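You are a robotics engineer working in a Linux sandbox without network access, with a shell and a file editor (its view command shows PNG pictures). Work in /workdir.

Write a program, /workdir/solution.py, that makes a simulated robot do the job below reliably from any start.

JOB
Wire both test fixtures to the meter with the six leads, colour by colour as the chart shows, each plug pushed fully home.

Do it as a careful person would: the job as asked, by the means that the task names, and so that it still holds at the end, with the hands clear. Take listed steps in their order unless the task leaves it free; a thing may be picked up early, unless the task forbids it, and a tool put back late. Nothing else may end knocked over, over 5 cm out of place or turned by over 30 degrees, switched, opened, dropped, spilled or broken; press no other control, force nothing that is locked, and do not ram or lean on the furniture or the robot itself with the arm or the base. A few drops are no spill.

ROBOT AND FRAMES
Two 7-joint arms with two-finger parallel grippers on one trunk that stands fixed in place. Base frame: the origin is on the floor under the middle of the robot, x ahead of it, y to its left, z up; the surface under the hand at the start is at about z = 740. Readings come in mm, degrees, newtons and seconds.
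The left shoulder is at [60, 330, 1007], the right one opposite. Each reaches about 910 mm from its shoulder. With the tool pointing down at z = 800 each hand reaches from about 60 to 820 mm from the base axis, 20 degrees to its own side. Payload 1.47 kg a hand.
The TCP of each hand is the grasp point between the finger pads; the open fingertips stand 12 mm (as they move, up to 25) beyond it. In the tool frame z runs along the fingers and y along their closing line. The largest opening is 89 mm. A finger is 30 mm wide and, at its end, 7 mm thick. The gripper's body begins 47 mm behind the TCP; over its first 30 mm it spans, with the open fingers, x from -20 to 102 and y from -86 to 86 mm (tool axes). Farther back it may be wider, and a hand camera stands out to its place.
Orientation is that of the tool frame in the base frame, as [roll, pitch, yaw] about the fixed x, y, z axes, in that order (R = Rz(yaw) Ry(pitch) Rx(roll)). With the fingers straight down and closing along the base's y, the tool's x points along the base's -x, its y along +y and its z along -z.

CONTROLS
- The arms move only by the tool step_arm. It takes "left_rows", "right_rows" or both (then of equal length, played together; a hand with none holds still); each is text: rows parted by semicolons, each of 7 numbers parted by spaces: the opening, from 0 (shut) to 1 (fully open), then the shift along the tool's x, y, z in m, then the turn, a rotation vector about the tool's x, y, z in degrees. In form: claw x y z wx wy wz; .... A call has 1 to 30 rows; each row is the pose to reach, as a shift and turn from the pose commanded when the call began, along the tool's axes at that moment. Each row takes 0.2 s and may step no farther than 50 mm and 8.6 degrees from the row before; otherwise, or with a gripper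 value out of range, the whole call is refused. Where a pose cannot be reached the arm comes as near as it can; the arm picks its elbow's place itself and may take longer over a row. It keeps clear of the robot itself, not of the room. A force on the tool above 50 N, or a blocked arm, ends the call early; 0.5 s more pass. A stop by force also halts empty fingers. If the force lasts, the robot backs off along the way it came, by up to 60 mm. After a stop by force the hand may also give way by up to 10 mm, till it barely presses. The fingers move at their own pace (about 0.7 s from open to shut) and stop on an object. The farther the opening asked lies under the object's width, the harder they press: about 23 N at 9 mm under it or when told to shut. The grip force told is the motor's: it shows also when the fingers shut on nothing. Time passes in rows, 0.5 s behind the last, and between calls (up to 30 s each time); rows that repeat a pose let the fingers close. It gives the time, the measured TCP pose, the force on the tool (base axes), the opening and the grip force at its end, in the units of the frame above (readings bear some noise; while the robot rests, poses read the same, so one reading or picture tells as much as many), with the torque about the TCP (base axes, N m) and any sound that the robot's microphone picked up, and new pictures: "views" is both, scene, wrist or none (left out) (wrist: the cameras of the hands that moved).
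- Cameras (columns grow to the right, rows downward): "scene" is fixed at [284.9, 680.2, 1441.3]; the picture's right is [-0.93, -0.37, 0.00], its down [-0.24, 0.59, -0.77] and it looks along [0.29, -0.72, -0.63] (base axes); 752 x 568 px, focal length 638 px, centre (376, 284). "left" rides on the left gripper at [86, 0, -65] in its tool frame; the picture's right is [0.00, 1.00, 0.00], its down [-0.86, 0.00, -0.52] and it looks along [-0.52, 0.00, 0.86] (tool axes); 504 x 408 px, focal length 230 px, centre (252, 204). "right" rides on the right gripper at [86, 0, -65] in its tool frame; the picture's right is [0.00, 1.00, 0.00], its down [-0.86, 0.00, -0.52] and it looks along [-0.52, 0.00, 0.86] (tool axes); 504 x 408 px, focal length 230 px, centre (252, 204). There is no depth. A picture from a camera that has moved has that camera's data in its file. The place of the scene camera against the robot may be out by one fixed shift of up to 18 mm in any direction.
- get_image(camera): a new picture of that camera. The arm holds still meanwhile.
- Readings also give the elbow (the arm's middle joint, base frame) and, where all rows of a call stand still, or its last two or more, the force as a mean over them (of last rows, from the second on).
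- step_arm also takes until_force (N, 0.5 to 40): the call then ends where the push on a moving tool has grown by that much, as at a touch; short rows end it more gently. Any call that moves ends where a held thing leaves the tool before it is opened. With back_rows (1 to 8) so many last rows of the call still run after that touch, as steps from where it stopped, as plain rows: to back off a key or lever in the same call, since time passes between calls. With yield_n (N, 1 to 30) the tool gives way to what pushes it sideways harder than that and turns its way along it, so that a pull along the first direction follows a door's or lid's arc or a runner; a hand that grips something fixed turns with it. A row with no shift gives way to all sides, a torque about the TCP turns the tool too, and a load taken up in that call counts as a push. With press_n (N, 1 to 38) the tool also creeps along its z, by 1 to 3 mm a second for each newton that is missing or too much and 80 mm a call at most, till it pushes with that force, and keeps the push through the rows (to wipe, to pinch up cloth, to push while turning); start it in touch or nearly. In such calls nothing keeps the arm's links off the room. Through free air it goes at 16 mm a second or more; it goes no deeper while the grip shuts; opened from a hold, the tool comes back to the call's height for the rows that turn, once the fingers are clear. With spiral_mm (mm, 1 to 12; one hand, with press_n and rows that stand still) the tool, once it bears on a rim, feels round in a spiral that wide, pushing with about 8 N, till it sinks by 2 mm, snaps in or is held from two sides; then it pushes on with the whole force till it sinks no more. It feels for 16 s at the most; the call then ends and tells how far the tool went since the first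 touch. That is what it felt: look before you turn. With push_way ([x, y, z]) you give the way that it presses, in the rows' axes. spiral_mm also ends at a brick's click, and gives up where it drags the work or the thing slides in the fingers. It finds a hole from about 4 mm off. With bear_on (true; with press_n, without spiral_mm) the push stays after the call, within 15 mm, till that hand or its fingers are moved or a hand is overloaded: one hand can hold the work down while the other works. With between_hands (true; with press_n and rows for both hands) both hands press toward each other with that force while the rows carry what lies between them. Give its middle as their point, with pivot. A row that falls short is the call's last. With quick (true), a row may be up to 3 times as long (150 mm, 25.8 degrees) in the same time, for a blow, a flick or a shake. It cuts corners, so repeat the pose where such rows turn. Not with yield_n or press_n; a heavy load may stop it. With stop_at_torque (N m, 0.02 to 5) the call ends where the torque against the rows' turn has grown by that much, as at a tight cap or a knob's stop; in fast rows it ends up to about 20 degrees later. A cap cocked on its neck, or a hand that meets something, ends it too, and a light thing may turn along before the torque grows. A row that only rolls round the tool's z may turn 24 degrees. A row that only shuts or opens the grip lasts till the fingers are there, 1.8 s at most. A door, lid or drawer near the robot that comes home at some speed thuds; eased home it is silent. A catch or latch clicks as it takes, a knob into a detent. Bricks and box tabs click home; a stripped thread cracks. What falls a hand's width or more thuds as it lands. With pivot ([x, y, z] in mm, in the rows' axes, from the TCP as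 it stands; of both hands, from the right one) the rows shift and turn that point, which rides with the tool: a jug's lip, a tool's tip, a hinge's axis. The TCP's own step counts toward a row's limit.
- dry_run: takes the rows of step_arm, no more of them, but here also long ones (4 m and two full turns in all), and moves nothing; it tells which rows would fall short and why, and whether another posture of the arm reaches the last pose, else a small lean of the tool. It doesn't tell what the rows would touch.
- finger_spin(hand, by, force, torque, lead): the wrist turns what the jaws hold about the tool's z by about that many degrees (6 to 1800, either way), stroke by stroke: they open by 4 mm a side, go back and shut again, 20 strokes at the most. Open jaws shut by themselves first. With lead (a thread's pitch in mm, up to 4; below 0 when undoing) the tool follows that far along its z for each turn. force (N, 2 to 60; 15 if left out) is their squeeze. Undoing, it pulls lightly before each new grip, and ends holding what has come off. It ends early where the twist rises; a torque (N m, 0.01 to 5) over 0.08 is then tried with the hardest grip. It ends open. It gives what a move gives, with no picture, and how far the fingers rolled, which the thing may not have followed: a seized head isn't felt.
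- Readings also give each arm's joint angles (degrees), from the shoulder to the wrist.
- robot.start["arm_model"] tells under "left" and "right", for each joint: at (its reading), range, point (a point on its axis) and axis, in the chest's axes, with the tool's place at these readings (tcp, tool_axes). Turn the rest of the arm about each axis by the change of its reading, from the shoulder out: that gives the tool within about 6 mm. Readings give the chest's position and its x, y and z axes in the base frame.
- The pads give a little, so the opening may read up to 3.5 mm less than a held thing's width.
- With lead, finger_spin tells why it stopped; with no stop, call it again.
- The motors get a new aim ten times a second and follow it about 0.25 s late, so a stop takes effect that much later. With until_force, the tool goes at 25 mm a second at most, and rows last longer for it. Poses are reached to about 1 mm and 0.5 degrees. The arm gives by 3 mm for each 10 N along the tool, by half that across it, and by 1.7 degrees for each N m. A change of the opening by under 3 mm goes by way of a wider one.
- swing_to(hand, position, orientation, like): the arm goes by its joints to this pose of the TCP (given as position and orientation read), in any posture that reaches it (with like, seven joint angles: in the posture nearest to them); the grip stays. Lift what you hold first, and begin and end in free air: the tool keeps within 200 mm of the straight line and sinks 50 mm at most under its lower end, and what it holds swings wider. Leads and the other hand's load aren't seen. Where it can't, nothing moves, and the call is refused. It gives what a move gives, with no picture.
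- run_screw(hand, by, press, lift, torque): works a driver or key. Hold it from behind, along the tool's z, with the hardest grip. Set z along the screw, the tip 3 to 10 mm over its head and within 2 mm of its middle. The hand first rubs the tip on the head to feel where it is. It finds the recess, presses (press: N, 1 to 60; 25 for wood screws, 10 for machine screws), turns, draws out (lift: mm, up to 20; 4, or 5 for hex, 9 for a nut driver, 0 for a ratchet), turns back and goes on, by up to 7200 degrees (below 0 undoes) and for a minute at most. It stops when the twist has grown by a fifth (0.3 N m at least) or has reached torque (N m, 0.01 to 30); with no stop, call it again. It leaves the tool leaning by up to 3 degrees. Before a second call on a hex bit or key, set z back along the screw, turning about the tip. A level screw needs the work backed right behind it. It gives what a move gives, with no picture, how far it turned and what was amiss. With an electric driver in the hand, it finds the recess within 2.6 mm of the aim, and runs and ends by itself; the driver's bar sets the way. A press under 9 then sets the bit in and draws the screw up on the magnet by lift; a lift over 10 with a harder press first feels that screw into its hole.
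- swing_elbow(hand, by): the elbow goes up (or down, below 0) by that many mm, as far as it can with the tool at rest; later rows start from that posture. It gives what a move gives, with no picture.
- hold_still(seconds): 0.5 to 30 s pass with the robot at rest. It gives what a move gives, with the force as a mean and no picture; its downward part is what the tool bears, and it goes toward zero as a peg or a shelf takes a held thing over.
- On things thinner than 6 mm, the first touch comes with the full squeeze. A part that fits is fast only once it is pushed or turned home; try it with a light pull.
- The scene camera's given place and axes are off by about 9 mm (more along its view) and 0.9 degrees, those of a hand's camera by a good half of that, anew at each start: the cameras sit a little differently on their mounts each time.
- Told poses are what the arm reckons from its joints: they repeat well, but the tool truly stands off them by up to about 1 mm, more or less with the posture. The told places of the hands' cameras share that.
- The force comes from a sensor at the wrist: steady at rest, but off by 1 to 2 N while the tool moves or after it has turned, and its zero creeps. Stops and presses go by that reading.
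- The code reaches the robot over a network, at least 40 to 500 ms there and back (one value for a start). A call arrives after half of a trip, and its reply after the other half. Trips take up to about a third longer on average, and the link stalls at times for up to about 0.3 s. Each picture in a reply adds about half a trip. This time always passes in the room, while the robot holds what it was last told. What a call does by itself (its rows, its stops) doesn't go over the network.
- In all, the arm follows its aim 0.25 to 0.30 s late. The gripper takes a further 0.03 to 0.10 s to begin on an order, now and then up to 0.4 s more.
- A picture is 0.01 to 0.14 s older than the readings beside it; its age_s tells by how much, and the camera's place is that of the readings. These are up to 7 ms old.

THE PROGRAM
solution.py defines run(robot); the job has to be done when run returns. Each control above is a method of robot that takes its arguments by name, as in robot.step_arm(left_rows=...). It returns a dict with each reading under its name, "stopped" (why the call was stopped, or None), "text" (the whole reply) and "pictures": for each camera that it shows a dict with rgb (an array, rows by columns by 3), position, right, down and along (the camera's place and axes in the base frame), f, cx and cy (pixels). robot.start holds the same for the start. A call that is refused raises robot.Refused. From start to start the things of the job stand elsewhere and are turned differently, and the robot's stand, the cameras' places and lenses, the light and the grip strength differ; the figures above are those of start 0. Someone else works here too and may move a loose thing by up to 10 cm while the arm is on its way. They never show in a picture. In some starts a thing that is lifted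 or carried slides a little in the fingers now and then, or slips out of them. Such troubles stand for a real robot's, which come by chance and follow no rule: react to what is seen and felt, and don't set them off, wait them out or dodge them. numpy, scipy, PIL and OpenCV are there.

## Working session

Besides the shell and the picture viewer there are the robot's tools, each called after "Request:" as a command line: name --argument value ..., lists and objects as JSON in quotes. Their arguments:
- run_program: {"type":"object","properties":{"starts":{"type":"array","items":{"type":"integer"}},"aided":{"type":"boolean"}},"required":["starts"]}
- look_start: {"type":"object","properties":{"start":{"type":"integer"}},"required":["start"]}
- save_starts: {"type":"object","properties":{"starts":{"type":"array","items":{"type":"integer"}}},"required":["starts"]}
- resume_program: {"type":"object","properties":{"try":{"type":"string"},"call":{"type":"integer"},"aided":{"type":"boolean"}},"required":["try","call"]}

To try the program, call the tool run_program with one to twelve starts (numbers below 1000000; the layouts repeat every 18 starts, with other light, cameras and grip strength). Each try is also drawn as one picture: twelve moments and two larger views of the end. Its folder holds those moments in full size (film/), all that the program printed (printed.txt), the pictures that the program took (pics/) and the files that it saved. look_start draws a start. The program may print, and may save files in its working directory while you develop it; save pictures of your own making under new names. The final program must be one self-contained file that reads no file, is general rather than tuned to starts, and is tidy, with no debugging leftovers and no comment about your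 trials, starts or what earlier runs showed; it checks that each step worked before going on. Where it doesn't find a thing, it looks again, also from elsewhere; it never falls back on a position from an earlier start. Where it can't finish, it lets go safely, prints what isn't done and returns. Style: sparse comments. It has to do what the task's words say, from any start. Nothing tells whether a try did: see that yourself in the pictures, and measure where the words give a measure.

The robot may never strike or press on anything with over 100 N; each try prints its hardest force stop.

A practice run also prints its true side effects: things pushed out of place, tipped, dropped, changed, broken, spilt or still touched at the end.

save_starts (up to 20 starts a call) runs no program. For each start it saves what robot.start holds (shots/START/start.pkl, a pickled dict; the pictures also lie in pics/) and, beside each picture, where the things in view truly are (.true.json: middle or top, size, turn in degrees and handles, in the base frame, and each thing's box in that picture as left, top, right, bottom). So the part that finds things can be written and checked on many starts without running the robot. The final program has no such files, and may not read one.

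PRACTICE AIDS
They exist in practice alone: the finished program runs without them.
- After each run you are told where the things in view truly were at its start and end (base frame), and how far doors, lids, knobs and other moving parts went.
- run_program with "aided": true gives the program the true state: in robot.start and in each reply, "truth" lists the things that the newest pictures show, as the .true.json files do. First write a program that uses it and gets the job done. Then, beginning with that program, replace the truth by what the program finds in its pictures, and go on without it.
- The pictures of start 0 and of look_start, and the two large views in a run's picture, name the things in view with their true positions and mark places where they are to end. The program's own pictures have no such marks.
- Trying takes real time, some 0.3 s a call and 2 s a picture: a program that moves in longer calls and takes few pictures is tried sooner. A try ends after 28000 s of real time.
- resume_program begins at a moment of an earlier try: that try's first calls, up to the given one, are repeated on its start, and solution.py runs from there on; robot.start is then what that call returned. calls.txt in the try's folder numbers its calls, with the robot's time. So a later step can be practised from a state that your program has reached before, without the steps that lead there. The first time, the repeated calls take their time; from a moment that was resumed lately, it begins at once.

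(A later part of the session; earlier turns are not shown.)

```bash
cd /workdir && cat src/g_job.py
```

```text
# ---------------------------------------------------------------- the job

HOVER_HEIGHT, CARRY_HEIGHT, OVER_CASES = 55.0, 60.0, 150.0
STANDOFF = 14.0
SURVEY_OFFSETS = ((0, 0, 0), (0, 120, 0), (0, -120, 0), (90, 0, 0), (-70, 0, 0))
# Camera places for finding the leads: before the meter, toward the side in work, over the table.
VIEWPOINTS = ((245, 185, 320), (230, 60, 290), (230, 310, 290), (300, 150, 340), (150, 330, 320), (245, -90, 320))


@dataclass
class Held:
    """A plug in the fingers: its shoulder in the tool frame, and the tool's tilt at which it lies level."""
    colour: str
    shoulder: np.ndarray
    tilt: float

    @staticmethod
    def of(plug, hand):
        return Held(plug.colour, (plug.shoulder - hand.tcp) @ hand.axes, hand.pose.tilt - plug.pitch)

    def plug(self, hand):
        return Plug(self.colour, hand.tcp + hand.axes @ self.shoulder, hand.pose.yaw, hand.pose.tilt - self.tilt)

    def pose(self, tip, yaw):
        axes = tool_axes(yaw, self.tilt)
        return Pose(tip - PIN * heading(yaw) + axes @ (FINGER_REACH * UP - self.shoulder), yaw, self.tilt)


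def own_axes(plug):
    """Forward and sideways, as fit_outline takes them."""
    return np.array([[*heading(plug.yaw), 0, 0], [*heading(plug.yaw + 90), 0, 0]])


class Job:
    def __init__(self, robot):
        self.failures = (Setback, robot.Refused)
        self.hands = {"A": Hand(robot, "left"), "B": Hand(robot, "right")}
        self.bench = Bench(self.hands)
        self.active = None
        self.taken_from = None
        self.mates = {}
        self.missed = []

    def travel(self, hand, goal, opening=None):
        start = hand.pose
        near = self.bench.clearance(np.linspace(start.nip, goal.nip, 20))
        z = hand.table + (OVER_CASES if near < 100 else CARRY_HEIGHT + 10)
        if start.nip[2] < hand.table + HOVER_HEIGHT - 10:
            hand.move(start.at_height(hand.table + CARRY_HEIGHT), step=20)
        via = [pose.at_height(z) for pose in (hand.pose, goal) if pose.nip[2] < z - 2]
        hand.move(*via, goal, opening=opening, step=45, settle=1)

    def park(self, hand):
        self.travel(hand, Pose(np.array([330.0, hand.sign * 400.0, hand.table + 290]), hand.sign * 30.0, 0.0))

    def use(self, hand):
        if self.active is not hand:
            for other in self.hands.values():
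                if other is not hand:
                    self.park(other)
        self.active = hand

    def measure(self, name, offset):
        """Finds the meter and one fixture, and measures them together with that side's camera mount."""
        hand, known = self.hands[name], self.bench.boxes
        self.use(hand)
        z = ROUGH_TABLE_Z + SOCKET_HEIGHT
        middle = np.array([650.0, known["meter"].centre[1] if known else -60.0, z]) + offset
        self.travel(hand, camera_pose(middle + [-370, hand.sign * 130, 180], 0.0, 30.0), FULL_OPEN)
        views = [hand.look()]
        meter = find_panel(views[0], "meter", middle, 150, 220, np.arange(-12, 13, 4))
        known.setdefault("meter", meter)
        ahead, aside = heading(meter.yaw), hand.sign * heading(meter.yaw + 90)
        self.travel(hand, camera_pose(meter.centre + 190 * aside - 250 * ahead + 120 * UP + offset / 3, meter.yaw, 32.0))
        views.append(hand.look())
        boxes = {"meter": meter, name: find_panel(views[1], name, meter.centre + 275 * aside + offset / 2, 70, 70,
                                                  meter.yaw + np.arange(-36, 37, 6))}

        def fit(search, needed):
            sightings = [(v, n, find_rings(v.remount(hand.mount), b, search)) for v in views for n, b in boxes.items()]
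            if any(sum(len(rings) for _, n, rings in sightings if n == box) < needed for box in boxes):
                raise Setback("too few sockets were seen")
            mount, fitted, miss = adjust([s for s in sightings if s[2]], boxes, hand.mount)
            LOG("  fit", [len(s[2]) for s in sightings], mount, [np.r_[b.centre, b.yaw] for b in fitted.values()], "%.2f" % miss)  # DEBUG
            if miss > 0.8:
                raise Setback("the views of the sockets disagree")
            hand.mount = mount
            boxes.update(fitted)

        fit(12, 3)
        half = boxes["meter"].centre + 2 * PITCH * aside
        for target, yaw, tilt in ((half, meter.yaw - hand.sign * 25, 25), (half, meter.yaw + hand.sign * 10, 6),
                                  (boxes[name].centre, boxes[name].yaw + hand.sign * 30, 25),
                                  (boxes[name].centre, boxes[name].yaw, 6)):
            back, high = (190, 110) if tilt > 10 else (150, 145)
            hand.move(hand.within_reach(camera_pose(target - back * heading(yaw) + high * UP, yaw, tilt)), settle=1)
            views.append(hand.look())
        fit(7, 8)
        hand.boxes = boxes
        hand.table = boxes["meter"].centre[2] - SOCKET_HEIGHT
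        known.update(boxes)
        for k, v in enumerate(views): KEEP("survey%d" % k, v, hand)  # DEBUG

    def survey(self, name):
        for offset in SURVEY_OFFSETS:
            try:
                return self.measure(name, np.array(offset))
            except self.failures as failure:
                print(f"Looking for the meter and fixture {name} again: {failure}")
        raise Setback(f"the meter or fixture {name} was not found")

    def overview(self, side, before, aside, height):
        hand, meter = self.hands[side], self.bench.boxes["meter"]
        self.use(hand)
        position = at_height(meter.centre - before * heading(meter.yaw) + hand.sign * aside * heading(meter.yaw + 90),
                             hand.table + height)
        yaw = hand.sign * max(0.0, hand.sign * yaw_of(position + [86, 0, 0] - hand.shoulder) - 15)
        self.travel(hand, hand.within_reach(camera_pose(position, yaw, -8.0)), FULL_OPEN)
        plan = self.bench.plan(hand, 380)
        KEEP("over", plan.view, hand, extra=[(p.colour, p.shoulder, p.yaw) for p in self.bench.seated()])  # DEBUG
        return plan

    def loose_ends(self, side, colour, plan, seen):
        """The loose plugs of the lead that belongs to this side, as far as the plan shows them."""
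        plugs = [p for p in seen if p.colour == colour and p.score + trace(plan, p, 100)[1] > 1.35]
        LOG("  seen", " ".join("%s(%.0f,%.0f,%.0f|%.2f)" % (p.colour[0], *p.middle[:2], p.yaw, p.score) for p in plugs))  # DEBUG
        filled = [s for s in self.bench.pair(side, colour) if s.filled]
        if not filled or not plugs:
            count = sum(not s.filled for s in self.bench.sockets if s.colour == colour)
            return sorted(plugs[:count], key=lambda p: -self.hands[side].sign * p.middle[1])[:2]
        support = links(plan, self.bench.seat(filled[0]), plugs)
        LOG("  links", np.round(support * 100))  # DEBUG
        if (side, colour) in self.mates:
            support += [0.15 * ramp(flat_distance(p.middle, self.mates[side, colour].middle), 60, 20) for p in plugs]
        if sum(not s.filled for s in self.bench.sockets if s.colour == colour) == 1:
            support += [p.score for p in plugs]
        return [plugs[support.argmax()]] if support.max() > 0.68 else []

    def find_leads(self, side):
        """For each colour still to be wired here, the plan that shows its lead best and the loose plugs."""
        wanted = {c: sum(not s.filled for s in self.bench.pair(side, c)) for c in self.bench.open_colours(side)}
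        found = {}
        for viewpoint in VIEWPOINTS:
            plan = self.overview(side, *viewpoint)
            seen = plan.plugs()
            for colour in list(wanted):
                plugs = self.loose_ends(side, colour, plan, seen)
                if plugs:
                    found[colour] = plan, plugs
                if len(plugs) == wanted[colour]:
                    del wanted[colour]
            if not wanted:
                break
        return found

    def locate(self, hand, plug):
        """Finds the plug anew from close by; gives it and the room around it."""
        plan = self.bench.plan(hand, 190)
        near = [p for p in plan.plugs(plug.middle) if p.colour == plug.colour and p.score > 0.5]
        KEEP("hover", plan.view, hand, near[0] if near else plug, [(p.colour, p.shoulder, p.yaw) for p in self.bench.seated()])  # DEBUG
        if not near:
            raise Setback("the plug is no longer there")
        plug = min(near, key=lambda p: flat_distance(p.middle, plug.middle) - 40 * p.score)
        plug = fit_outline(plan.view, plug, np.eye(5)[[0, 1, 3]], [3, 3, 8], 2.0)
        CHECK("hover", plug)  # DEBUG
        return plug, Room(plan, plug, self.bench.seated())

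    def touch_down(self, hand, pose):
        """Lowers the fingers onto the table, or onto a cable that lies on it."""
        if not hand.feel(pose.shifted(-5 * UP), force=4):
            raise Setback("the table was not felt")
        height = hand.pose.nip[2] - pose.nip[2]
        LOG("    touch at %.1f" % height)  # DEBUG
        if height > hand.felt_table + 5:
            raise Setback("the fingers came down on something")
        if height < hand.felt_table + 1.5:
            hand.felt_table = (hand.felt_table + 2 * height) / 3
            hand.move(pose.shifted((height + 0.8) * UP))

    def sweep_in(self, hand, pose, entry):
        """Comes down at the entry, goes over to the plug's line and along it, pushing other cables aside."""
        ahead = heading(pose.yaw)
        along = (entry.nip - pose.nip) @ ahead
        in_line, over = pose.shifted(along * ahead), (hand.felt_table + 2 * BARREL_R + 2) * UP
        hand.move(entry.shifted(52 * UP), opening=OPENING, step=17, settle=2)
        hand.move(entry.shifted(over), step=13)
        if flat_distance(entry.nip, in_line.nip) > 1 and hand.feel(in_line.shifted(over), force=5):
            raise Setback("a cable does not give way")
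        self.touch_down(hand, in_line)
        if abs(along) > 1:
            if hand.feel(pose.at_height(hand.pose.nip[2] + 0.5), force=5):
                raise Setback("a cable does not give way")
            self.touch_down(hand, pose)

    def shut(self, hand):
        """Shuts the fingers; if they catch a cable beside the plug, shuts them again above that cable."""
        self.taken_from = hand.pose
        hand.set_opening(0)
        if hand.width > 13.7:
            LOG("    !wide %.1f" % hand.width)  # DEBUG
            hand.set_opening(OPENING)
            hand.move(hand.pose.shifted(2.8 * UP))
            hand.set_opening(0)
        LOG("    width %.1f" % hand.width)  # DEBUG
        if hand.width < 1:
            raise Setback("the fingers shut on nothing")

    def pick(self, hand, pose, entry, room):
        """Takes hold of a plug, draws it out from under other cables and lifts it a little."""
        self.sweep_in(hand, pose, entry)
        self.shut(hand)
        covered = room.around(entry.nip, entry.yaw, NIP_BEHIND_SHOULDER + PIN) < 0
        clear = entry.shifted(-22 * covered * heading(pose.yaw))
        if flat_distance(clear.nip, pose.nip) > 5 and self.bench.admits(hand, clear):
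            hand.feel(clear.at_height(hand.pose.nip[2] + 2), force=5, step=5)
            self.taken_from = hand.pose.at_height(self.taken_from.nip[2])
        if not hand.holds_plug:
            raise Setback("the fingers did not close on the plug")
        hand.move(self.taken_from.shifted(22 * UP), step=11, settle=1)

    def gauge(self, hand, colour):
        """Measures how the plug just lifted sits in the fingers."""
        view, pose = hand.look(), hand.pose
        ahead = heading(pose.yaw)
        z = hand.table + BARREL_R + pose.nip[2] - self.taken_from.nip[2]
        plug = Plug(colour, at_height(pose.nip + NIP_BEHIND_SHOULDER * ahead, z), pose.yaw)
        KEEP("grip", view, hand, plug)  # DEBUG
        plug = seek_outline(view, plug, lattice((ahead, -10, 14, 1), (heading(pose.yaw + 90), -1.5, 1.5, 0.5)))
        plug = fit_outline(view, plug, own_axes(plug), [2, 2], 2.0)
        CHECK("grip", plug)  # DEBUG
        if colour_of(view, plug) != colour or not 12 < (plug.shoulder - pose.nip) @ ahead < 29:
            raise Setback("the plug sits badly in the fingers")
        return Held.of(plug, hand)

    def carry(self, hand, goal, tethered):
        """Takes the held plug to the goal, low over the table and along the front of the cases."""
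        z = hand.table + CARRY_HEIGHT
        back = -heading(self.bench.boxes["meter"].yaw)

        def in_front(pose):
            while self.bench.clearance(pose.nip) < 75:
                pose = pose.shifted(5 * back)
            return pose

        start, end = hand.pose.at_height(z), goal.at_height(z)
        lane = [start, *(in_front(start.toward(end, share)) for share in (0.0, 0.25, 0.5, 0.75, 1.0)), end]
        if not tethered:
            hand.move(*lane, step=22)
        elif hand.feel(*lane, force=8, step=22):
            raise Setback("the lead is caught")
        hand.move(goal, step=12, settle=1)

    def set_down(self, hand, pose):
        hand.feel(pose.shifted(0.5 * UP), force=4, step=5)
        hand.set_opening(OPENING)
        self.taken_from = None

    def shift(self, hand, plug, socket, room, wide_room):
        """Draws a plug that can't be taken as it lies to a better place."""
        def cost(hold):
            return (abs(hold.yaw - hand.pose.yaw) / 30 + flat_distance(hold.nip, plug.middle) / 40 + hold.tilt / 6
                    - 4 * np.clip(room.around(hold.nip, hold.yaw), -1, 1) + 4 * self.misses_at(hold.nip))

        hold = min(self.bench.holds(hand, plug, room.cable), key=cost, default=None)
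        if not hold:
            raise Setback("the lead is out of reach")
        goal = self.bench.free_spot(wide_room, plug, socket, hand, hold)
        LOG("    shift: hold %.0f behind, room %.1f, by" % (flat_distance(hold.nip, plug.shoulder), room.around(hold.nip, hold.yaw)), goal.nip - hold.nip, "yaw %.0f turn %.0f" % (hold.yaw, goal.yaw - hold.yaw))  # DEBUG
        self.missed.append(hold.nip)
        self.sweep_in(hand, hold, hold)
        self.shut(hand)
        KEEP("hold", hand.look(), hand)  # DEBUG
        lift = (20 if room_for(room, plug) > 0 else 6) * UP
        hand.feel(hold.shifted(lift), goal.shifted(lift), force=5, step=5)
        KEEP("drawn", hand.look(), hand)  # DEBUG
        self.set_down(hand, hand.pose.at_height(self.taken_from.nip[2]))

    def sight(self, hand, held, socket, hole):
        """One look along the plug: where it now sits in the fingers, and where the hole is."""
        if not hand.holds_plug:
            raise Setback("the plug slipped out")
        view, plug = hand.look(), held.plug(hand)
        KEEP("near", view, hand, plug, (hole, socket.box, socket.index))  # DEBUG
        CHECK("carried", plug)  # DEBUG
        axes = own_axes(plug)
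        forward, sideways = axes[:, :3] @ (fit_outline(view, plug, axes, [3, 1], 2.5).shoulder - plug.shoulder)
        LOG("    %sslide %.1f %.1f width %.1f" % ("!" * int(abs(forward) > 2), forward, sideways, hand.width))  # DEBUG
        plug.shoulder = plug.shoulder + np.array([forward * (abs(forward) > 2), sideways]) @ axes[:, :3]
        found = find_hole(view, hole, self.bench.seat(socket, hand).yaw, socket.box == "meter" and held.colour == "black")
        return Held.of(plug, hand), hole if found is None else found

    def insert(self, hand, held, socket):
        seat = self.bench.seat(socket, hand)
        hole, yaw, ahead = seat.shoulder, seat.yaw, heading(seat.yaw)
        self.carry(hand, held.pose(hole - STANDOFF * ahead, yaw), any(s.filled for s in self.bench.pair(socket.side, socket.colour)))
        for rise in (0.0, 1.8, -1.8):
            held, hole = self.sight(hand, held, socket, hole)
            aim = hole + rise * UP
            hand.sounds = ""
            hand.move(held.pose(aim - 7 * ahead, yaw), step=4)
            hand.feel(held.pose(aim - 6 * ahead, yaw), held.pose(aim + 10 * ahead, yaw), force=8, step=2)
            depth = (held.plug(hand).at(PIN) - hole) @ ahead
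            LOG("    %sprobe" % ("!" * int(depth < 6)), held.plug(hand).at(PIN) - hole, hand.force, "tilt %.0f" % held.tilt, hole - seat.shoulder)  # DEBUG
            if depth > 6 and hand.holds_plug:
                return self.push_home(hand, socket)
            hand.move(hand.pose.shifted(-(STANDOFF + depth) * ahead), step=6, settle=1)
        raise Setback("the pin did not find the hole")

    def push_home(self, hand, socket):
        """Pushes the held plug in till it snaps; if it doesn't, once more with a grip farther back."""
        ahead = heading(self.bench.seat(socket, hand).yaw)
        socket.filled, self.taken_from = True, None
        hand.feel(hand.pose.shifted(22 * ahead), force=16)
        LOG("    push", hand.pose.nip - self.bench.seat(socket, hand).shoulder, hand.force, hand.sounds)  # DEBUG
        hand.set_opening(OPENING)
        if "snap" not in hand.sounds:
            hand.move(hand.pose.shifted(-6 * ahead))
            hand.set_opening(0)
            hand.feel(hand.pose.shifted(15 * ahead), force=18)
            LOG("    !push again", hand.pose.nip - self.bench.seat(socket, hand).shoulder, hand.force, hand.sounds)  # DEBUG
            hand.set_opening(OPENING)
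        hand.move(hand.pose.shifted(24 * UP), hand.pose.shifted(60 * UP - 25 * ahead), step=22)
        socket.home = "snap" in hand.sounds

    def misses_at(self, point):
        return sum(flat_distance(point, other) < 18 for other in self.missed)

    def connect(self, plan, plug, socket):
        """Takes a loose plug to its socket, or first to where it can be taken."""
        LOG("==", socket, plug.middle, plug.yaw)  # DEBUG
        wide_room = Room(plan, plug, self.bench.seated())
        way = self.bench.way(plug, socket)
        if way:
            hand, pose = way
        else:
            holds = [(h, pose) for h in self.hands.values() for pose in self.bench.holds(h, plug, wide_room.cable)]
            if not holds:
                raise Setback("the lead is out of reach")
            hand, pose = min(holds, key=lambda hold: flat_distance(hold[1].nip, plug.middle) + abs(hold[1].yaw))
        self.use(hand)
        self.travel(hand, pose.at_height(hand.table + HOVER_HEIGHT), 0.9 * FULL_OPEN)
        plug, room = self.locate(hand, plug)
        pose = grip_pose(hand, plug, pose.tilt)
        # After a miss, drawing the lead by its cable takes turns with sweeping in from other directions.
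        side_cost = (2.5, None, 10.0, None, 0.5, None)[self.misses_at(plug.middle) % 6]
        entry = way and side_cost and self.bench.admits(hand, pose) and self.bench.entry(hand, pose, room, side_cost)
        LOG("    %s tilt %d room %.1f" % (hand.side, pose.tilt, room_for(room, plug)), "entry", entry and (entry.nip - pose.nip) @ own_axes(plug)[:, :3].T)  # DEBUG
        if entry:
            self.pick(hand, pose, entry, room)
            self.insert(hand, self.gauge(hand, plug.colour), socket)
        else:
            self.shift(hand, plug, socket, room, wide_room)

    def let_go(self):
        """Lays what the hand still holds back where it was taken from."""
        hand = self.active
        with contextlib.suppress(*self.failures):
            if self.taken_from and hand.width > 1 and hand.pose.nip[2] > hand.table + 12:
                if flat_distance(hand.pose.nip, self.taken_from.nip) > 5:
                    hand.move(hand.pose.shifted(-20 * heading(hand.pose.yaw)), step=8)
                    self.carry(hand, self.taken_from.shifted(15 * UP), False)
                self.set_down(hand, self.taken_from)
        if hand.opening == 0:
            hand.set_opening(max(hand.width + 6, OPENING))
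        self.taken_from = None

    def wire(self, side):
        for _ in range(14):
            if not self.bench.open_colours(side):
                return
            plug = None
            try:
                leads = self.find_leads(side)
                if not leads:
                    return
                plug, socket = best_move([first_stage(self.bench, side, *lead) for lead in leads.values()],
                                         lambda p: 0.3 * self.misses_at(p.middle))
                plan, plugs = leads[plug.colour]
                self.mates.update({(side, p.colour): p for p in plugs if p is not plug})
                self.connect(plan, plug, socket)
                if socket.filled and not socket.home:
                    self.inspect(side, socket.box)
            except self.failures as failure:
                LOG("    !SETBACK", failure)  # DEBUG
                KEEP("fail", self.active.look(), self.active)  # DEBUG
                self.missed += [plug.middle] if plug else []
                self.let_go()

    def look_over(self, sockets, aside):
        """Looks down on a group of sockets; gives the hand and how far each plug stands out, None where there is none."""
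        own = self.hands[sockets[0].side]
        seat = self.bench.seat(sockets[1])
        position = seat.shoulder + aside * heading(seat.yaw + 90) + 150 * UP
        options = [(hand, camera_pose(position - (125 + 2 * tilt) * heading(seat.yaw), seat.yaw, tilt))
                   for hand in (own, *self.hands.values()) for tilt in (0, 8, 16)]
        hand, pose = next((option for option in options if option[0].can_take(option[1])), options[2])
        self.use(hand)
        self.travel(hand, hand.within_reach(pose), FULL_OPEN)
        view = hand.look()
        KEEP("check", view, hand, extra=[(p.colour, p.shoulder, p.yaw) for p in (self.bench.seat(s, hand) for s in sockets)])  # DEBUG
        shifts = lattice((heading(seat.yaw), -16, 3, 0.5), (heading(seat.yaw + 90), -1.5, 1.5, 0.5))
        gaps = []
        for seat in (self.bench.seat(socket, hand) for socket in sockets):
            seen = seek_outline(view, seat, shifts, -BARREL / 2)
            there = seen.score > 0.15 and colour_of(view, seen) == seen.colour
            gaps.append((seat.shoulder - seen.shoulder) @ heading(seat.yaw) if there else None)
            LOG("    %scheck %s score %.2f out" % ("!" * int(gaps[-1] is None or gaps[-1] > 1.5), seat.colour, seen.score), gaps[-1])  # DEBUG
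        return hand, gaps

    def inspect(self, side, box):
        """Notes which plugs of a group are home, and pushes in those that stand out."""
        sockets = [s for s in self.bench.sockets if (s.side, s.box) == (side, box)]
        hand, gaps = self.look_over(sockets, 0)
        if any(socket.filled != (out is not None) for socket, out in zip(sockets, gaps)):
            hand, gaps = self.look_over(sockets, 25 * hand.sign)
        for socket, out in zip(sockets, gaps):
            socket.filled = out is not None
            socket.home = socket.filled and out < (2.2 if socket.home else 1.2)
        for socket, out in zip(sockets, gaps):
            if socket.filled and not socket.home:
                self.press(hand, socket, out)

    def press(self, hand, socket, out):
        seat = self.bench.seat(socket, hand)
        poses = [grip_pose(hand, seat, tilt).shifted(1.5 * UP - (out + 3) * heading(seat.yaw)) for tilt in (6, 12, 18)]
        pose = next(filter(hand.can_take, poses), poses[-1])
        self.travel(hand, pose.shifted(45 * UP - 20 * heading(seat.yaw)), OPENING)
        hand.move(pose.shifted(22 * UP), step=12)
        if hand.feel(pose, force=4):
            raise Setback("the fingers came down on something")
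        hand.sounds = ""
        hand.set_opening(0)
        self.push_home(hand, socket)

    def work(self):
        for side in "AB":
            self.survey(side)
        for _ in range(4):
            for side in "BA":
                self.wire(side)
            for side, box in (("A", "A"), ("A", "meter"), ("B", "meter"), ("B", "B")):
                try:
                    self.inspect(side, box)
                except self.failures as failure:
                    print(f"Checking side {side}: {failure}")
                    self.let_go()
            if all(socket.home for socket in self.bench.sockets):
                return

    def run(self):
        try:
            self.work()
            for side in "BA": self.overview(side, *VIEWPOINTS[0])  # DEBUG
        except self.failures as failure:
            print(f"Stopped: {failure}")
        self.let_go()
        with contextlib.suppress(*self.failures):
            self.park(self.active)
        left = [str(socket) for socket in self.bench.sockets if not socket.home]
        print("Not done: " + ", ".join(left) if left else "All twelve plugs are home.")


def run(robot):
    robot = Spy(robot)  # DEBUG
    Job(robot).run()
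```

```bash
cd /workdir && cat src/b_rig.py src/c_plug.py src/z_debug.py
```

```text
# ---------------------------------------------------------------- meter and fixtures

@dataclass
class Box:
    """An instrument case; centre is the middle of the row of sockets on its front."""
    name: str
    centre: np.ndarray
    yaw: float

    @property
    def is_meter(self):
        return self.name == "meter"

    @property
    def offsets(self):
        return PITCH * np.array([3, 2, 1, -1, -2, -3] if self.is_meter else [1, 0, -1])

    @property
    def size(self):
        """Half width, depth, and height over the sockets."""
        return (134.0, 160.0, 68.0) if self.is_meter else (68.0, 120.0, 38.0)

    def sockets(self):
        return self.centre + np.outer(self.offsets, heading(self.yaw + 90))

    def corners(self, margin=0.0):
        half, depth, top = self.size
        return np.array([self.centre + d * heading(self.yaw) + s * heading(self.yaw + 90) + h * UP
                         for d in (-margin, depth) for s in (-half - margin, half + margin)
                         for h in (-SOCKET_HEIGHT, top)])

    def distance(self, points):
        """Level distance of points from the case."""
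        half, depth, _ = self.size
        q = points[..., :2] - self.centre[:2]
        d, s = q @ heading(self.yaw)[:2], q @ heading(self.yaw + 90)[:2]
        return np.hypot(np.maximum(np.maximum(-d, d - depth), 0), np.maximum(np.abs(s) - half, 0))


def panel_template(box, cell):
    """A coarse drawing of a case's front, and the heights of its rows."""
    paint = {"red": (0.9, 0.2, 0.2), "black": (0.17, 0.17, 0.2), "yellow": (1.05, 0.9, 0.15), None: (0.55, 0.58, 0.65)}
    half = box.size[0] - 6
    heights = np.arange(44.0 if box.is_meter else 34.0, -33, -cell)
    s, h = np.meshgrid(np.arange(-half, half + 0.1, cell), heights)
    image = np.ones(s.shape + (3,), np.float32)
    for offset, colour in zip(box.offsets, METER_COLOURS * 2 if box.is_meter else [None] * 3):
        image[np.hypot(s - offset, h) < RING_R] = paint[colour]
        image[np.hypot(s - offset, h) < 2.5] = 0.25
        image[(np.abs(s - offset) < 4.5) & (np.abs(h + 21) < 6)] = 0.65
    if box.is_meter:
        image[(np.abs(np.abs(s) - 2 * PITCH) < 40) & (np.abs(h - 30.5) < 9.5)] = 0.17
    else:
        image[(np.abs(s) < 39) & (h > 24)] = 0.62
    return cv2.GaussianBlur(image, (0, 0), 0.7), heights


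def find_panel(view, name, around, depth_range, side_range, yaws):
    """Sweeps upright planes through the picture; gives the case that matches best."""
    cell = 2.0
    template, heights = panel_template(Box(name, around, 0.0), cell)
    half = (template.shape[1] - 1) * cell / 2
    sides = np.arange(-side_range - half, side_range + half, cell)
    best, best_score = None, 0.4
    for yaw in yaws:
        ahead, left = heading(yaw), heading(yaw + 90)
        strip = around + sides[None, :, None] * left + heights[:, None, None] * UP
        for depth in np.arange(-depth_range, depth_range, 3.0):
            seen = view.sample(view.rgb, strip + depth * ahead, 0.0)
            scores = cv2.matchTemplate(seen, template, cv2.TM_CCOEFF_NORMED)[0]
            k = scores.argmax()
            if scores[k] > best_score and seen[:, k:k + template.shape[1]].std() > 4:
                best, best_score = Box(name, around + depth * ahead + (sides[k] + half) * left, float(yaw)), scores[k]
    if not best:
        raise Setback("a front panel was not seen")
    LOG("panel %.2f" % best_score)  # DEBUG
    return best


def find_rings(view, box, search):
    """Pixel centres of those socket rings of a case that lie in full view, by their index."""
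    blue = np.ascontiguousarray(view.rgb[..., 2])
    left = heading(box.yaw + 90)
    turn = np.linspace(0, 2 * np.pi, 40, endpoint=False)
    spokes = np.outer(np.cos(turn), left) + np.outer(np.sin(turn), UP)
    steps = np.arange(-search, search + 0.1)
    shifts = (steps[:, None, None] * left + steps[None, :, None] * UP).reshape(-1, 3)
    radii = np.arange(RING_R - 3.5, RING_R + 3.5, 0.1)
    shape = np.c_[np.ones(len(turn)), np.cos(turn), np.sin(turn), np.cos(2 * turn), np.sin(2 * turn)]
    found = {}
    for index, point in enumerate(box.sockets()):
        outer, inner = (view.sample(blue, (point + shifts)[:, None] + r * spokes) for r in (RING_R + 2.5, RING_R - 2.5))
        contrast = np.percentile(np.nan_to_num(np.log((outer + 5) / (inner + 5))), 15, axis=1)
        if contrast.max() < 0.08:
            continue
        point = point + shifts[contrast.argmax()]
        for _ in range(3):
            profiles = view.sample(blue, point + radii[None, :, None] * spokes[:, None], 0.0)
            edge = radii[ndimage.gaussian_filter1d(profiles, 6, axis=1, order=1, mode="nearest").argmax(axis=1)]
            fit = np.linalg.lstsq(shape, edge, rcond=None)[0]
            point = point + fit[1] * left + fit[2] * UP
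        if np.std(edge - shape @ fit) < 0.45 and abs(fit[0] - RING_R) < 1.0 and np.hypot(*fit[3:]) < 0.8:
            found[index] = view.project(point)
    return found


def adjust(sightings, boxes, mount):
    """Fits a camera's mount and the cases' places to ring sightings: (view, case name, rings)."""
    names = list(boxes)
    begin = np.r_[mount, boxes[names[0]].centre[2], np.ravel([[*boxes[n].centre[:2], boxes[n].yaw] for n in names])]

    def placed(x):
        return {n: Box(n, at_height(row, x[6]), row[2]) for n, row in zip(names, x[7:].reshape(-1, 3))}

    def misses(x):
        cases = placed(x)
        return np.concatenate([(view.remount(x[:6]).project(cases[name].sockets()[list(rings)])
                                - list(rings.values())).ravel() for view, name, rings in sightings])

    def residuals(x):
        return np.r_[misses(x) / 0.3, x[:3] / 3.5, x[3:6] / 0.4, (x[6] - ROUGH_TABLE_Z - SOCKET_HEIGHT) / 3,
                     (x[7:] - begin[7:]) / 30]

    x = least_squares(residuals, begin, loss="soft_l1").x
    return x[:6], placed(x), float(np.percentile(np.abs(misses(x)), 80))


def find_hole(view, point, yaw, ring_is_black):
    """The socket's hole near the expected point, at the same height; None if it isn't seen."""
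    left = heading(yaw + 90)
    s, h = np.meshgrid(*[np.arange(-4.5, 4.6, 0.3)] * 2)
    r = np.hypot(s, h)
    keep = (r < 4.5) & (h > -2.6)
    rim = 1.0 if ring_is_black else 0.7
    model = rim * ramp(r, 1.6, 2.8) + (-1.0 if ring_is_black else 0.3) * ramp(r, 2.7, 3.9)
    model = model[keep] - model[keep].mean()
    steps = np.arange(-3.5, 3.6, 0.2)
    centres = point + (steps[:, None, None] * left + steps[None, :, None] * UP).reshape(-1, 3)
    patch = np.outer(s[keep], left) + np.outer(h[keep], UP)
    seen = view.sample(0.7 * view.rgb[..., 0] + 0.3 * view.rgb[..., 1], centres[:, None] + patch, 0.0)
    seen = seen - seen.mean(axis=1, keepdims=True)
    scores = seen @ model / (np.linalg.norm(seen, axis=1) * np.linalg.norm(model) + 1e-6)
    LOG("      hole score %.2f" % scores.max())  # DEBUG
    if scores.max() < 0.55:
        return None
    ray = view.ray(view.project(centres[scores.argmax()]))
    return view.position + ray * (point[2] - view.position[2]) / ray[2]


# ---------------------------------------------------------------- plugs and cables

COLOURS = ("red", "yellow", "black")
PLUG_SCORE = 0.4
NEARBY = lattice((heading(0), -1, 1, 0.25), (heading(90), -1, 1, 0.25))
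MAT_RGB = np.array([112.0, 152.0, 182.0], np.float32)
UNMIX = np.linalg.inv(np.array([MAT_RGB, [152, 34, 38], [170, 153, 26]])).astype(np.float32)


@dataclass
class Plug:
    """shoulder is where the pin leaves the barrel; yaw and pitch are those of the pin."""
    colour: str
    shoulder: np.ndarray
    yaw: float
    pitch: float = 0.0
    score: float = 0.0

    @staticmethod
    def around(colour, middle, yaw, pitch=0.0):
        return Plug(colour, middle + BARREL / 2 * heading(yaw, pitch), wrap(yaw), pitch)

    def at(self, along):
        return self.shoulder + np.multiply.outer(along, heading(self.yaw, self.pitch))

    @property
    def middle(self):
        return self.at(-BARREL / 2)

    @property
    def spine(self):
        return self.at(np.linspace(0, -BARREL, 6))

    def place(self, points):
        frame = np.array([heading(self.yaw, self.pitch), heading(self.yaw + 90), heading(self.yaw, self.pitch + 90)])
        return self.shoulder + points @ frame

    def solids(self, margin=0.0):
        return [self.place(turned([(x, r + margin) for x, r in part])) for part in PLUG_PARTS]


PLUG_PARTS = ([(0, PIN_R), (PIN - 5, PIN_R), (PIN - 1, 1.4), (PIN, 0.6)],
              [(0, BARREL_R - 0.6), (-0.6, BARREL_R), (0.6 - BARREL, BARREL_R), (-BARREL, BARREL_R - 0.6)],
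              [(-BARREL, TAIL_R), (-BARREL - TAIL, END_R)],
              [(-BARREL - TAIL + 1, END_R), (-BARREL - TAIL - 15, END_R + 3)])


def best_first(plugs):
    return sorted(plugs, key=lambda plug: -plug.score)


def turned(profile):
    turn = np.linspace(0, 2 * np.pi, 32, endpoint=False)
    return np.concatenate([np.c_[np.full(32, x), r * np.cos(turn), r * np.sin(turn)] for x, r in profile])


def outline(view, plug, front=PIN):
    """The plug's silhouette up to front: points in its own frame, outward picture normals, and which are the pin's."""
    solids = [turned(part) for part in PLUG_PARTS]
    pixels = [view.project(plug.place(s)).astype(np.float32) for s in solids]
    rims = [cv2.convexHull(p, returnPoints=False)[:, 0] for p in pixels]
    spacing = 1.2 * view.f / max((plug.middle - view.position) @ view.axes[:, 2], 20)
    points, normals, pin = [], [], []
    for k in range(3):
        rim = np.append(rims[k], rims[k][0])
        sides = np.diff(pixels[k][rim], axis=0)
        lengths = np.linalg.norm(sides, axis=1) + 1e-6
        run = np.r_[0, np.cumsum(lengths)]
        for s in np.arange(0, run[-1], spacing):
            i = min(np.searchsorted(run, s, "right") - 1, len(sides) - 1)
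            share = (s - run[i]) / lengths[i]
            pixel = tuple(map(float, pixels[k][rim[i]] + share * sides[i]))
            if all(cv2.pointPolygonTest(pixels[j][rims[j]], pixel, True) < -0.3 * spacing for j in range(4) if j != k):
                points.append(solids[k][rim[i]] * (1 - share) + solids[k][rim[i + 1]] * share)
                normals.append(np.array([sides[i, 1], -sides[i, 0]]) / lengths[i])
                pin.append(k == 0)
    keep = np.array(points)[:, 0] <= front
    return np.array(points)[keep], np.array(normals)[keep], np.array(pin)[keep]


def balanced(view):
    """The picture with the blue mat brought to its usual colour."""
    pixels = view.rgb[::4, ::4].reshape(-1, 3)
    blueness = (pixels[:, 2] - pixels[:, 0]) / (pixels.sum(axis=1) + 60)
    mat = pixels[blueness >= 0.6 * np.percentile(blueness, 90) - 1e-6]
    return view.rgb * (MAT_RGB / np.maximum(np.percentile(mat, 65, axis=0), 1)).astype(np.float32)


def ground(image):
    return cv2.morphologyEx(cv2.GaussianBlur(image, (0, 0), 2), cv2.MORPH_CLOSE, np.ones((29, 29), np.uint8))


def dips(image, bottom, least):
    """How far each cell has sunk from its surroundings toward the bottom value, as a share."""
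    level = ground(image)
    return (level - image) / np.maximum(level - bottom, least)


def ridges(tint):
    disc = cv2.getStructuringElement(cv2.MORPH_ELLIPSE, (13, 13))
    return ramp(cv2.morphologyEx(np.maximum(tint, 0).astype(np.float32), cv2.MORPH_TOPHAT, disc), 0.3, 1.0)


def unmixed(rgb, close):
    """Soft masks of each lead colour's bodies, of its thin lines, and of the mat."""
    parts, grey = rgb @ UNMIX, UNMIX.sum(axis=0)
    total = parts.sum(axis=2)
    blue, red, yellow = np.moveaxis(parts - (parts / grey).min(axis=2, keepdims=True) * grey, 2, 0)
    mat = ground(blue)
    light = np.clip(mat, 0.6, 1.2)
    dark, dull = dips(np.minimum(total, light), 0.28, 0.2), dips(np.minimum(blue + red + yellow, light), 0.1, 0.4)
    black = np.maximum(dark, (dark + 2 * dull) / 3) * ramp(rgb[..., 0], 135, 110)
    no_shadow = np.maximum(ramp(blue / (total + 0.02), 0.88, 0.66), ramp(black, 0.85, 1.0)) if close else 1.0
    masks = ramp(red / light, 0.25, 0.6), ramp(yellow / light, 0.2, 0.5), ramp(black, 0.5, 0.75) * no_shadow
    lines = ridges(red / light / 0.33), ridges(yellow / light / 0.28), ridges(black / 0.55) * ramp(black, 0.3, 0.55)
    return masks, lines, ramp(mat, 0.25, 0.45)


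class Plan:
    """A picture redrawn from above, 1 mm to the cell, with soft masks of each colour's bodies and thin lines."""

    def __init__(self, view, z, solids, reach):
        self.view, self.z = view, z
        self.origin = np.round(view.position[:2]) - reach
        self.cells = np.dstack(np.meshgrid(*[np.arange(2.0 * reach)] * 2)) + self.origin
        pixels = view.project(np.insert(self.cells, 2, z, axis=2))
        self.seen = 1 - read_pixels(view.cover(solids + view.fingers(3.0)), pixels, 1.0)
        self.rgb = cv2.GaussianBlur(read_pixels(balanced(view), pixels, 0.0), (0, 0), 0.6)
        masks, lines, self.on_mat = unmixed(self.rgb, view.position[2] - z < 200)
        self.masks, self.lines = ({colour: (image * self.seen).astype(np.float32) for colour, image in zip(COLOURS, images)}
                                  for images in (masks, lines))
        self.solid = np.minimum(sum(self.masks.values()), 1)
        self.any = np.maximum.reduce([self.solid, *self.lines.values()])

    def read(self, image, points):
        return read_pixels(image, points[..., :2] - self.origin, 0.0)

    def shadow(self, pixels):
        """Where the rays through these pixels meet the plane."""
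        view = self.view
        rays = np.c_[(pixels - view.centre) / view.f, np.ones(len(pixels))] @ view.axes.T
        return view.position + rays * (self.z - view.position[2]) / np.minimum(rays[:, 2:], -1e-3)

    def match(self, middle, yaw, reach):
        """Of each colour, the plug near this spot and with this yaw that explains the masks best."""
        view, plug, shifts = self.view, Plug.around("black", middle, yaw), reach * NEARBY
        points, normals, pin = outline(view, plug)
        scale = view.f / ((middle - view.position) @ view.axes[:, 2])
        edge, out = view.project(plug.place(points[~pin])), normals[~pin] * scale
        barrel = points[~pin, 0] > -BARREL
        behind, before = (view.project(plug.at(np.linspace(start, start + 20, 8))) for start in (-BARREL - TAIL - 22, PIN))
        body, halo, behind, before = (self.shadow(pixels) + shifts[:, None] for pixels in (
            np.concatenate([edge - 1.6 * out, (edge - 4.5 * out)[barrel]]), edge + 1.8 * out, behind, before))

        def mean(image, places):
            return self.read(image, places).mean(axis=1)

        shape = mean(self.solid, body) - 0.25 * mean(self.solid, halo) - 0.6
        for colour in COLOURS:
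            mask, line = self.masks[colour], self.lines[colour]
            scores = shape + 0.4 * mean(mask, body) - 0.55 * mean(mask, halo) + 0.2 * (mean(line, behind) - mean(line, before))
            trust = 0.7 + 0.3 * self.read(self.on_mat, middle[None])[0]
            yield Plug(colour, plug.shoulder + shifts[scores.argmax()], plug.yaw, 0.0, float(scores.max() * trust))

    def plugs(self, near=None):
        """The loose plugs, the best match first."""
        body = cv2.GaussianBlur(self.solid, (0, 0), 5)
        rows, columns = np.nonzero((body > 0.6) & (body == ndimage.maximum_filter(body, 11)))
        order = np.argsort(-(body + self.on_mat)[rows, columns])
        spots = [at_height(self.origin + (columns[k], rows[k]), self.z) for k in order]
        found = []
        for spot in [s for s in spots if near is None or flat_distance(s, near) < 40][:20]:
            rough = best_first(plug for yaw in range(0, 360, 15) for plug in self.match(spot, yaw, 7))[:4]
            found += [plug for p in rough if p.score > 0.2 for d in (-5, 0, 5) for plug in self.match(p.middle, p.yaw + d, 3)]
        kept = []
        for plug in best_first(p for p in found if p.score > PLUG_SCORE):
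            rivals = [k for k in kept if gap(plug.spine, k.spine) < 7]
            if all(k.colour != plug.colour and k.score < plug.score + 0.12 for k in rivals):
                kept.append(plug)
        return kept


def edge_images(view, colour):
    """Two pictures that brighten outward across the edge of the barrel and of the pin."""
    rgb = cv2.GaussianBlur(balanced(view), (0, 0), 0.7) + 8
    pin = np.log(rgb[..., 2] / rgb[..., 0])
    if colour == "black":
        return np.log(np.maximum(0.5 * (rgb[..., 1] + rgb[..., 2] - rgb[..., 0]), 4)) * 0.7, pin
    other = rgb[..., 2] if colour == "yellow" else rgb[..., 1]
    return (other - rgb[..., 0]) / 130, pin


def seek_outline(view, plug, shifts, front=PIN):
    """The plug after the shift that puts its outline best on the picture's edges."""
    points, normals, pin = outline(view, plug, front)
    pixels = view.project(plug.place(points) + shifts[:, None])
    body, metal = (read_pixels(image, pixels + 1.5 * normals) - read_pixels(image, pixels - 1.5 * normals)
                   for image in edge_images(view, plug.colour))
    scores = np.tanh(np.nan_to_num(np.where(pin, 2 * metal, body))).mean(axis=1) - 0.001 * np.linalg.norm(shifts, axis=1)
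    return Plug(plug.colour, plug.shoulder + shifts[scores.argmax()], plug.yaw, plug.pitch, float(scores.max()))


def colour_of(view, plug):
    patch = plug.place(lattice((heading(0), 2 - BARREL, -4, 2), (heading(90), -4, 4, 1)))
    _, red, yellow = np.median(view.sample(balanced(view), patch, 0.0), axis=0) @ UNMIX
    return "black" if abs(red - yellow) < 0.11 else "red" if red > yellow else "yellow"


def fit_outline(view, plug, axes, spreads, search, front=PIN):
    """Moves the plug along the given axes (x, y, z, yaw, pitch) till its outline lies on the picture's edges.

    The score of the result is the share of the barrel's outline that was found."""
    images = edge_images(view, plug.colour)
    axes, spreads = np.asarray(axes, float), np.asarray(spreads, float)
    scale = view.f / ((plug.middle - view.position) @ view.axes[:, 2])

    def moved(x):
        d = x @ axes
        return Plug.around(plug.colour, plug.middle + d[:3], plug.yaw + d[3], plug.pitch + d[4])

    x = np.zeros(len(axes))
    for span in (search, search * 0.7, 1.5, 1.0):
        points, normals, pin = outline(view, moved(x), front)
        pixels = view.project(moved(x).place(points))
        steps = np.arange(-span * scale - 2, span * scale + 2, 0.1)
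        lines = pixels[:, None] + steps[None, :, None] * normals[:, None]
        profiles = np.where(pin[:, None], read_pixels(images[1], lines), read_pixels(images[0], lines))
        slopes = np.nan_to_num(ndimage.gaussian_filter1d(profiles, 6, axis=1, order=1, mode="nearest")) * 10
        peaks = (slopes * np.exp(-0.5 * (steps / (span * scale)) ** 2)).argmax(axis=1)
        for _ in range(6):
            around = np.clip(peaks[:, None] + [0, -1, 1], 0, len(steps) - 1)
            peaks = around[np.arange(len(peaks)), np.take_along_axis(slopes, around, 1).argmax(axis=1)]
        weights = ramp(slopes[np.arange(len(peaks)), peaks], 0.02, 0.1) * np.where(pin, 0.6, 1.0)
        edges = pixels + steps[peaks, None] * normals

        def misses(x):
            return ((view.project(moved(x).place(points)) - edges) * normals).sum(axis=1)

        for _ in range(2):
            trust = weights / np.sqrt(1 + (misses(x) / (0.5 * span * scale)) ** 2)
            x = least_squares(lambda x: np.r_[misses(x) * trust / 0.7, x / spreads], x, max_nfev=8).x
    result = moved(x)
    result.score = float(np.mean(((np.abs(misses(x)) < max(1.0, 0.6 * scale)) & (weights > 0.2))[~pin]))
    return result


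import pickle, time
np.set_printoptions(precision=1, suppress=True, linewidth=200)
LIMIT = 520
DBG = {"truth": None, "calls": 0, "clock": 0, "n": 0, "t0": time.time()}


class Spy:
    def __init__(self, robot):
        self._r = robot
        self.start, self.Refused = robot.start, robot.Refused
        DBG["truth"] = robot.start.get("truth")

    def __getattr__(self, name):
        def call(**kw):
            r = getattr(self._r, name)(**kw)
            DBG["calls"] += 1
            DBG["clock"] = r.get("clock", DBG["clock"])
            if r.get("truth"): DBG["truth"] = r["truth"]
            if name == "step_arm":
                DBG["last"] = r
                heard = re.findall(r"heard: (.*)", r["text"])
                if heard and heard != ["snap"]: LOG("    !heard", heard)
            return r
        return call


def LOG(*a):
    with open("log.txt", "a") as f:
        print("[%d %.0f]" % (DBG["calls"], DBG["clock"]), " ".join(str(x) for x in a).replace("array", ""), file=f)


def MOVED(hand, goal, options):
    err = np.linalg.norm(hand.pose.nip - goal.nip)
    with open("joints.txt", "a") as f:
        print(DBG["calls"], "%.0f" % DBG["clock"], hand.side[0], *np.round([*hand.pose.nip, hand.pose.yaw, hand.pose.tilt]).astype(int), "|", *np.round(DBG["last"][hand.side + "_joint angles"]).astype(int), "| %.0f" % err, file=f)
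    if DBG["calls"] > LIMIT: raise SystemError("limit")
    if (hand.stopped and "as much as was asked" not in hand.stopped) or (not options and (err > 3 or abs(hand.pose.yaw - goal.yaw) > 2)) or np.linalg.norm(hand.force) > 12:
        LOG("    !move", hand.side, goal.nip, "%.0f %.0f" % (goal.yaw, goal.tilt), "err %.1f %.1f" % (err, hand.pose.yaw - goal.yaw), hand.force, hand.stopped, DBG["last"][hand.side + "_joint angles"])


def KEEP(tag, view, hand, plug=None, extra=None):
    DBG["n"] += 1
    d = dict(rgb=cv2.imencode(".png", view.rgb.astype(np.uint8))[1], f=view.f, cx=view.centre[0] + .5, cy=view.centre[1] + .5, position=view.told_position,
             right=view.told_axes[:, 0], down=view.told_axes[:, 1], along=view.told_axes[:, 2], mount=hand.mount, tcp=view.tcp, tool=view.tool,
             width=view.width, side=hand.side, table=hand.table, boxes={n: (b.centre, b.yaw) for n, b in hand.boxes.items()},
             plug=plug and (plug.colour, plug.shoulder, plug.yaw, plug.pitch), truth=DBG["truth"], extra=extra)
    pickle.dump(d, open("v%03d_%s.pkl" % (DBG["calls"], tag), "wb"))


def CHECK(tag, plug):
    c = plug.at(-9.5)
    T = [t for t in DBG["truth"] or [] if t["name"] == plug.colour + " plug" and np.linalg.norm(t["centre"] - c) < 25]
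    s = ""
    if T:
        t = T[0]
        s = "| est-true %s yaw %.1f truetilt %s" % (c - t["centre"], (plug.yaw - t["yaw"]) % 180 - 90, t.get("tilt"))
    LOG("    %s %s yaw %.1f pitch %.1f score %.2f %s" % (tag, c, plug.yaw, plug.pitch, plug.score, s))
```

```bash
cd /workdir && ls && cat dig.py top.py show.py | head -120; ls runs* tries* 2>/dev/null | head -40
```

```text
base.py
build.sh
dev.py
dig.py
pics
reg.py
runs
shots
show.py
solution.py
src
src_008b
src_009
start0
t1.py
t10.py
t11.py
t12.py
t2.py
t3.py
t4.py
t5.py
t6.py
t7.py
t8.py
t9.py
tmp
top.py
util.py
import sys,glob,re
# digest: only the episodes that were not plain
for run in sorted(glob.glob('runs/'+sys.argv[1])):
    print('#####',run);txt=open(run+'/log.txt').read().split('\n');eps=[[]]
    for l in txt:
        if ' == ' in l: eps.append([])
        eps[-1].append(l)
    for e in eps:
        if any(re.search(r'!|shift' + ('' if len(sys.argv)>2 else r'|entry \[.*[1-9]'),l) for l in e):
            for l in e:
                if re.search(r'==|!|shift|regrip|entry' ,l): print(re.sub(r' +',' ',l)[:170])
                elif re.search(r'touch at|\]  +width',l): print('   ',l.split()[2][0]+l.split()[-1],end='')
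            print()
from dev import *
# top.py run:from-to[,run:from-to] pattern[,pattern] [cols] [scale] [half width]
ims=[];H=int(sys.argv[5]) if len(sys.argv)>5 else 220
for spec in sys.argv[1].split(','):
    run,rng=(spec.split(':')+['0-9999'])[:2];a,b=map(int,rng.split('-'))
    fs=sorted(f for p in sys.argv[2].split(',') for f in glob.glob(f'runs/{run}/v*_{p}*.pkl') if a<=int(os.path.basename(f)[1:].split('_')[0])<=b)
    for v in map(kept,fs):
        m=v.boxes['meter'].centre
        y,x=np.meshgrid(v.position[1]+np.arange(H,-H,-1.),m[0]+np.arange(50,-300,-1.))
        ims.append(label(v.sample(balanced(v),np.dstack([x,y,0*x+746]),0)*1.2,run.split('start')[1]+':'+v.name))
mosaic(ims,int(sys.argv[3]) if len(sys.argv)>3 else 4,'tmp/a.png',float(sys.argv[4]) if len(sys.argv)>4 else .8)
from dev import *
# show.py run:from-to[,..] pattern[,pattern] [cols] [scale]   (pictures turned upright)
ims=[]
for spec in sys.argv[1].split(','):
    run,rng=(spec.split(':')+['0-9999'])[:2];a,b=map(int,rng.split('-'))
    fs=sorted(f for p in sys.argv[2].split(',') for f in glob.glob(f'runs/{run}/v*_{p}*.pkl') if a<=int(os.path.basename(f)[1:].split('_')[0])<=b)
    ims+=[label(v.rgb[::-1,::-1][50:360,92:-92]*1.2,run.split('start')[1]+':'+v.name) for v in map(kept,fs)]
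mosaic(ims,int(sys.argv[3]) if len(sys.argv)>3 else 5,'tmp/a.png',float(sys.argv[4]) if len(sys.argv)>4 else 1)
runs:
002_start9
003_start9
004_start9
005_start9
006_start0
006_start11
006_start13
006_start14
006_start17
006_start2
006_start5
006_start7
007_start9
008_start14
008_start5
008_start9
009_start14
009_start5
009_start9
010_start0
010_start2
010_start3
010_start6
010_start7
010_start8
011_start7
011_start8
012_start5
```

View /workdir/start0/pics/000_scene.png

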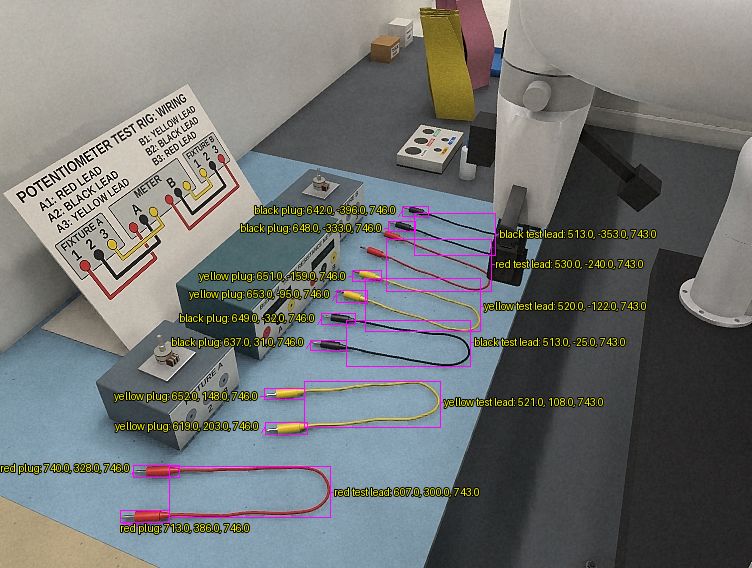

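```bash
cd /workdir; python3 dig.py '010_start3' x | head -60
```

```text
##### runs/010_start3
[183 324] == black plug at meter A [690. 69.2 746.6] 95.0
[185 329] left tilt 6 room -0.0 entry None
[185 329] !SETBACK the lead is out of reach

[190 336] == black plug at meter A [690. 69.2 746.6] 95.0
[192 342] left tilt 6 room 0.3 entry None
[192 342] !SETBACK the lead is out of reach

[218 384] == black plug at meter A [690.8 69.2 746.6] 95.0
[220 390] left tilt 6 room 0.2 entry None
[220 390] !SETBACK the lead is out of reach

[246 442] == black plug at meter A [690. 69.8 746.6] 95.0
[248 447] left tilt 1 room 0.5 entry None
[248 447] shift: hold 108 behind, room -1.0, by [-63.4 -30.4 0. ] yaw -45 turn 31
    t6.0[251 453] !SETBACK the fingers came down on something

[257 460] == black plug at meter A [702.2 70.5 746.6] 75.0
[259 465] !SETBACK the plug is no longer there

[264 471] == black plug at meter A [702. 69.8 746.6] 75.0
[266 475] !SETBACK the plug is no longer there

[271 482] == black plug at meter A [702. 69.8 746.6] 75.0
[273 486] !SETBACK the plug is no longer there

[303 541] == black plug at meter A [701.2 65. 746.6] 75.0
[306 550] !SETBACK the plug is no longer there

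[312 560] == black plug at meter A [701.2 65. 746.6] 75.0
[314 564] !SETBACK the plug is no longer there
[319 571] !check black score 0.05 out None

[329 592] == black plug at meter A [700.8 62.2 746.6] 75.0
[331 597] !SETBACK the plug is no longer there

[336 603] == black plug at meter A [700.5 63.5 746.6] 75.0
[338 607] !SETBACK the plug is no longer there

[343 613] == black plug at meter A [701.2 64.2 746.6] 75.0
[345 618] !SETBACK the plug is no longer there

[350 624] == black plug at meter A [701.2 65. 746.6] 75.0
[352 628] !SETBACK the plug is no longer there

[357 634] == black plug at meter A [700.5 63.2 746.6] 75.0
[359 639] !SETBACK the plug is no longer there

[364 645] == black plug at meter A [700.5 63.5 746.6] 75.0
[366 650] !SETBACK the plug is no longer there

[371 656] == black plug at meter A [700.5 62.5 746.6] 75.0
[373 660] !SETBACK the plug is no longer there

[378 666] == black plug at meter A [701. 63. 746.6] 75.0
[380 670] !SETBACK the plug is no longer there

[385 676] == black plug at meter A [701.2 64.2 746.6] 75.0
[387 681] !SETBACK the plug is no longer there
```

```bash
cd /workdir && python3 top.py 010_start3:0-260 over 4 0.8 260
```

```text
(no output)
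```

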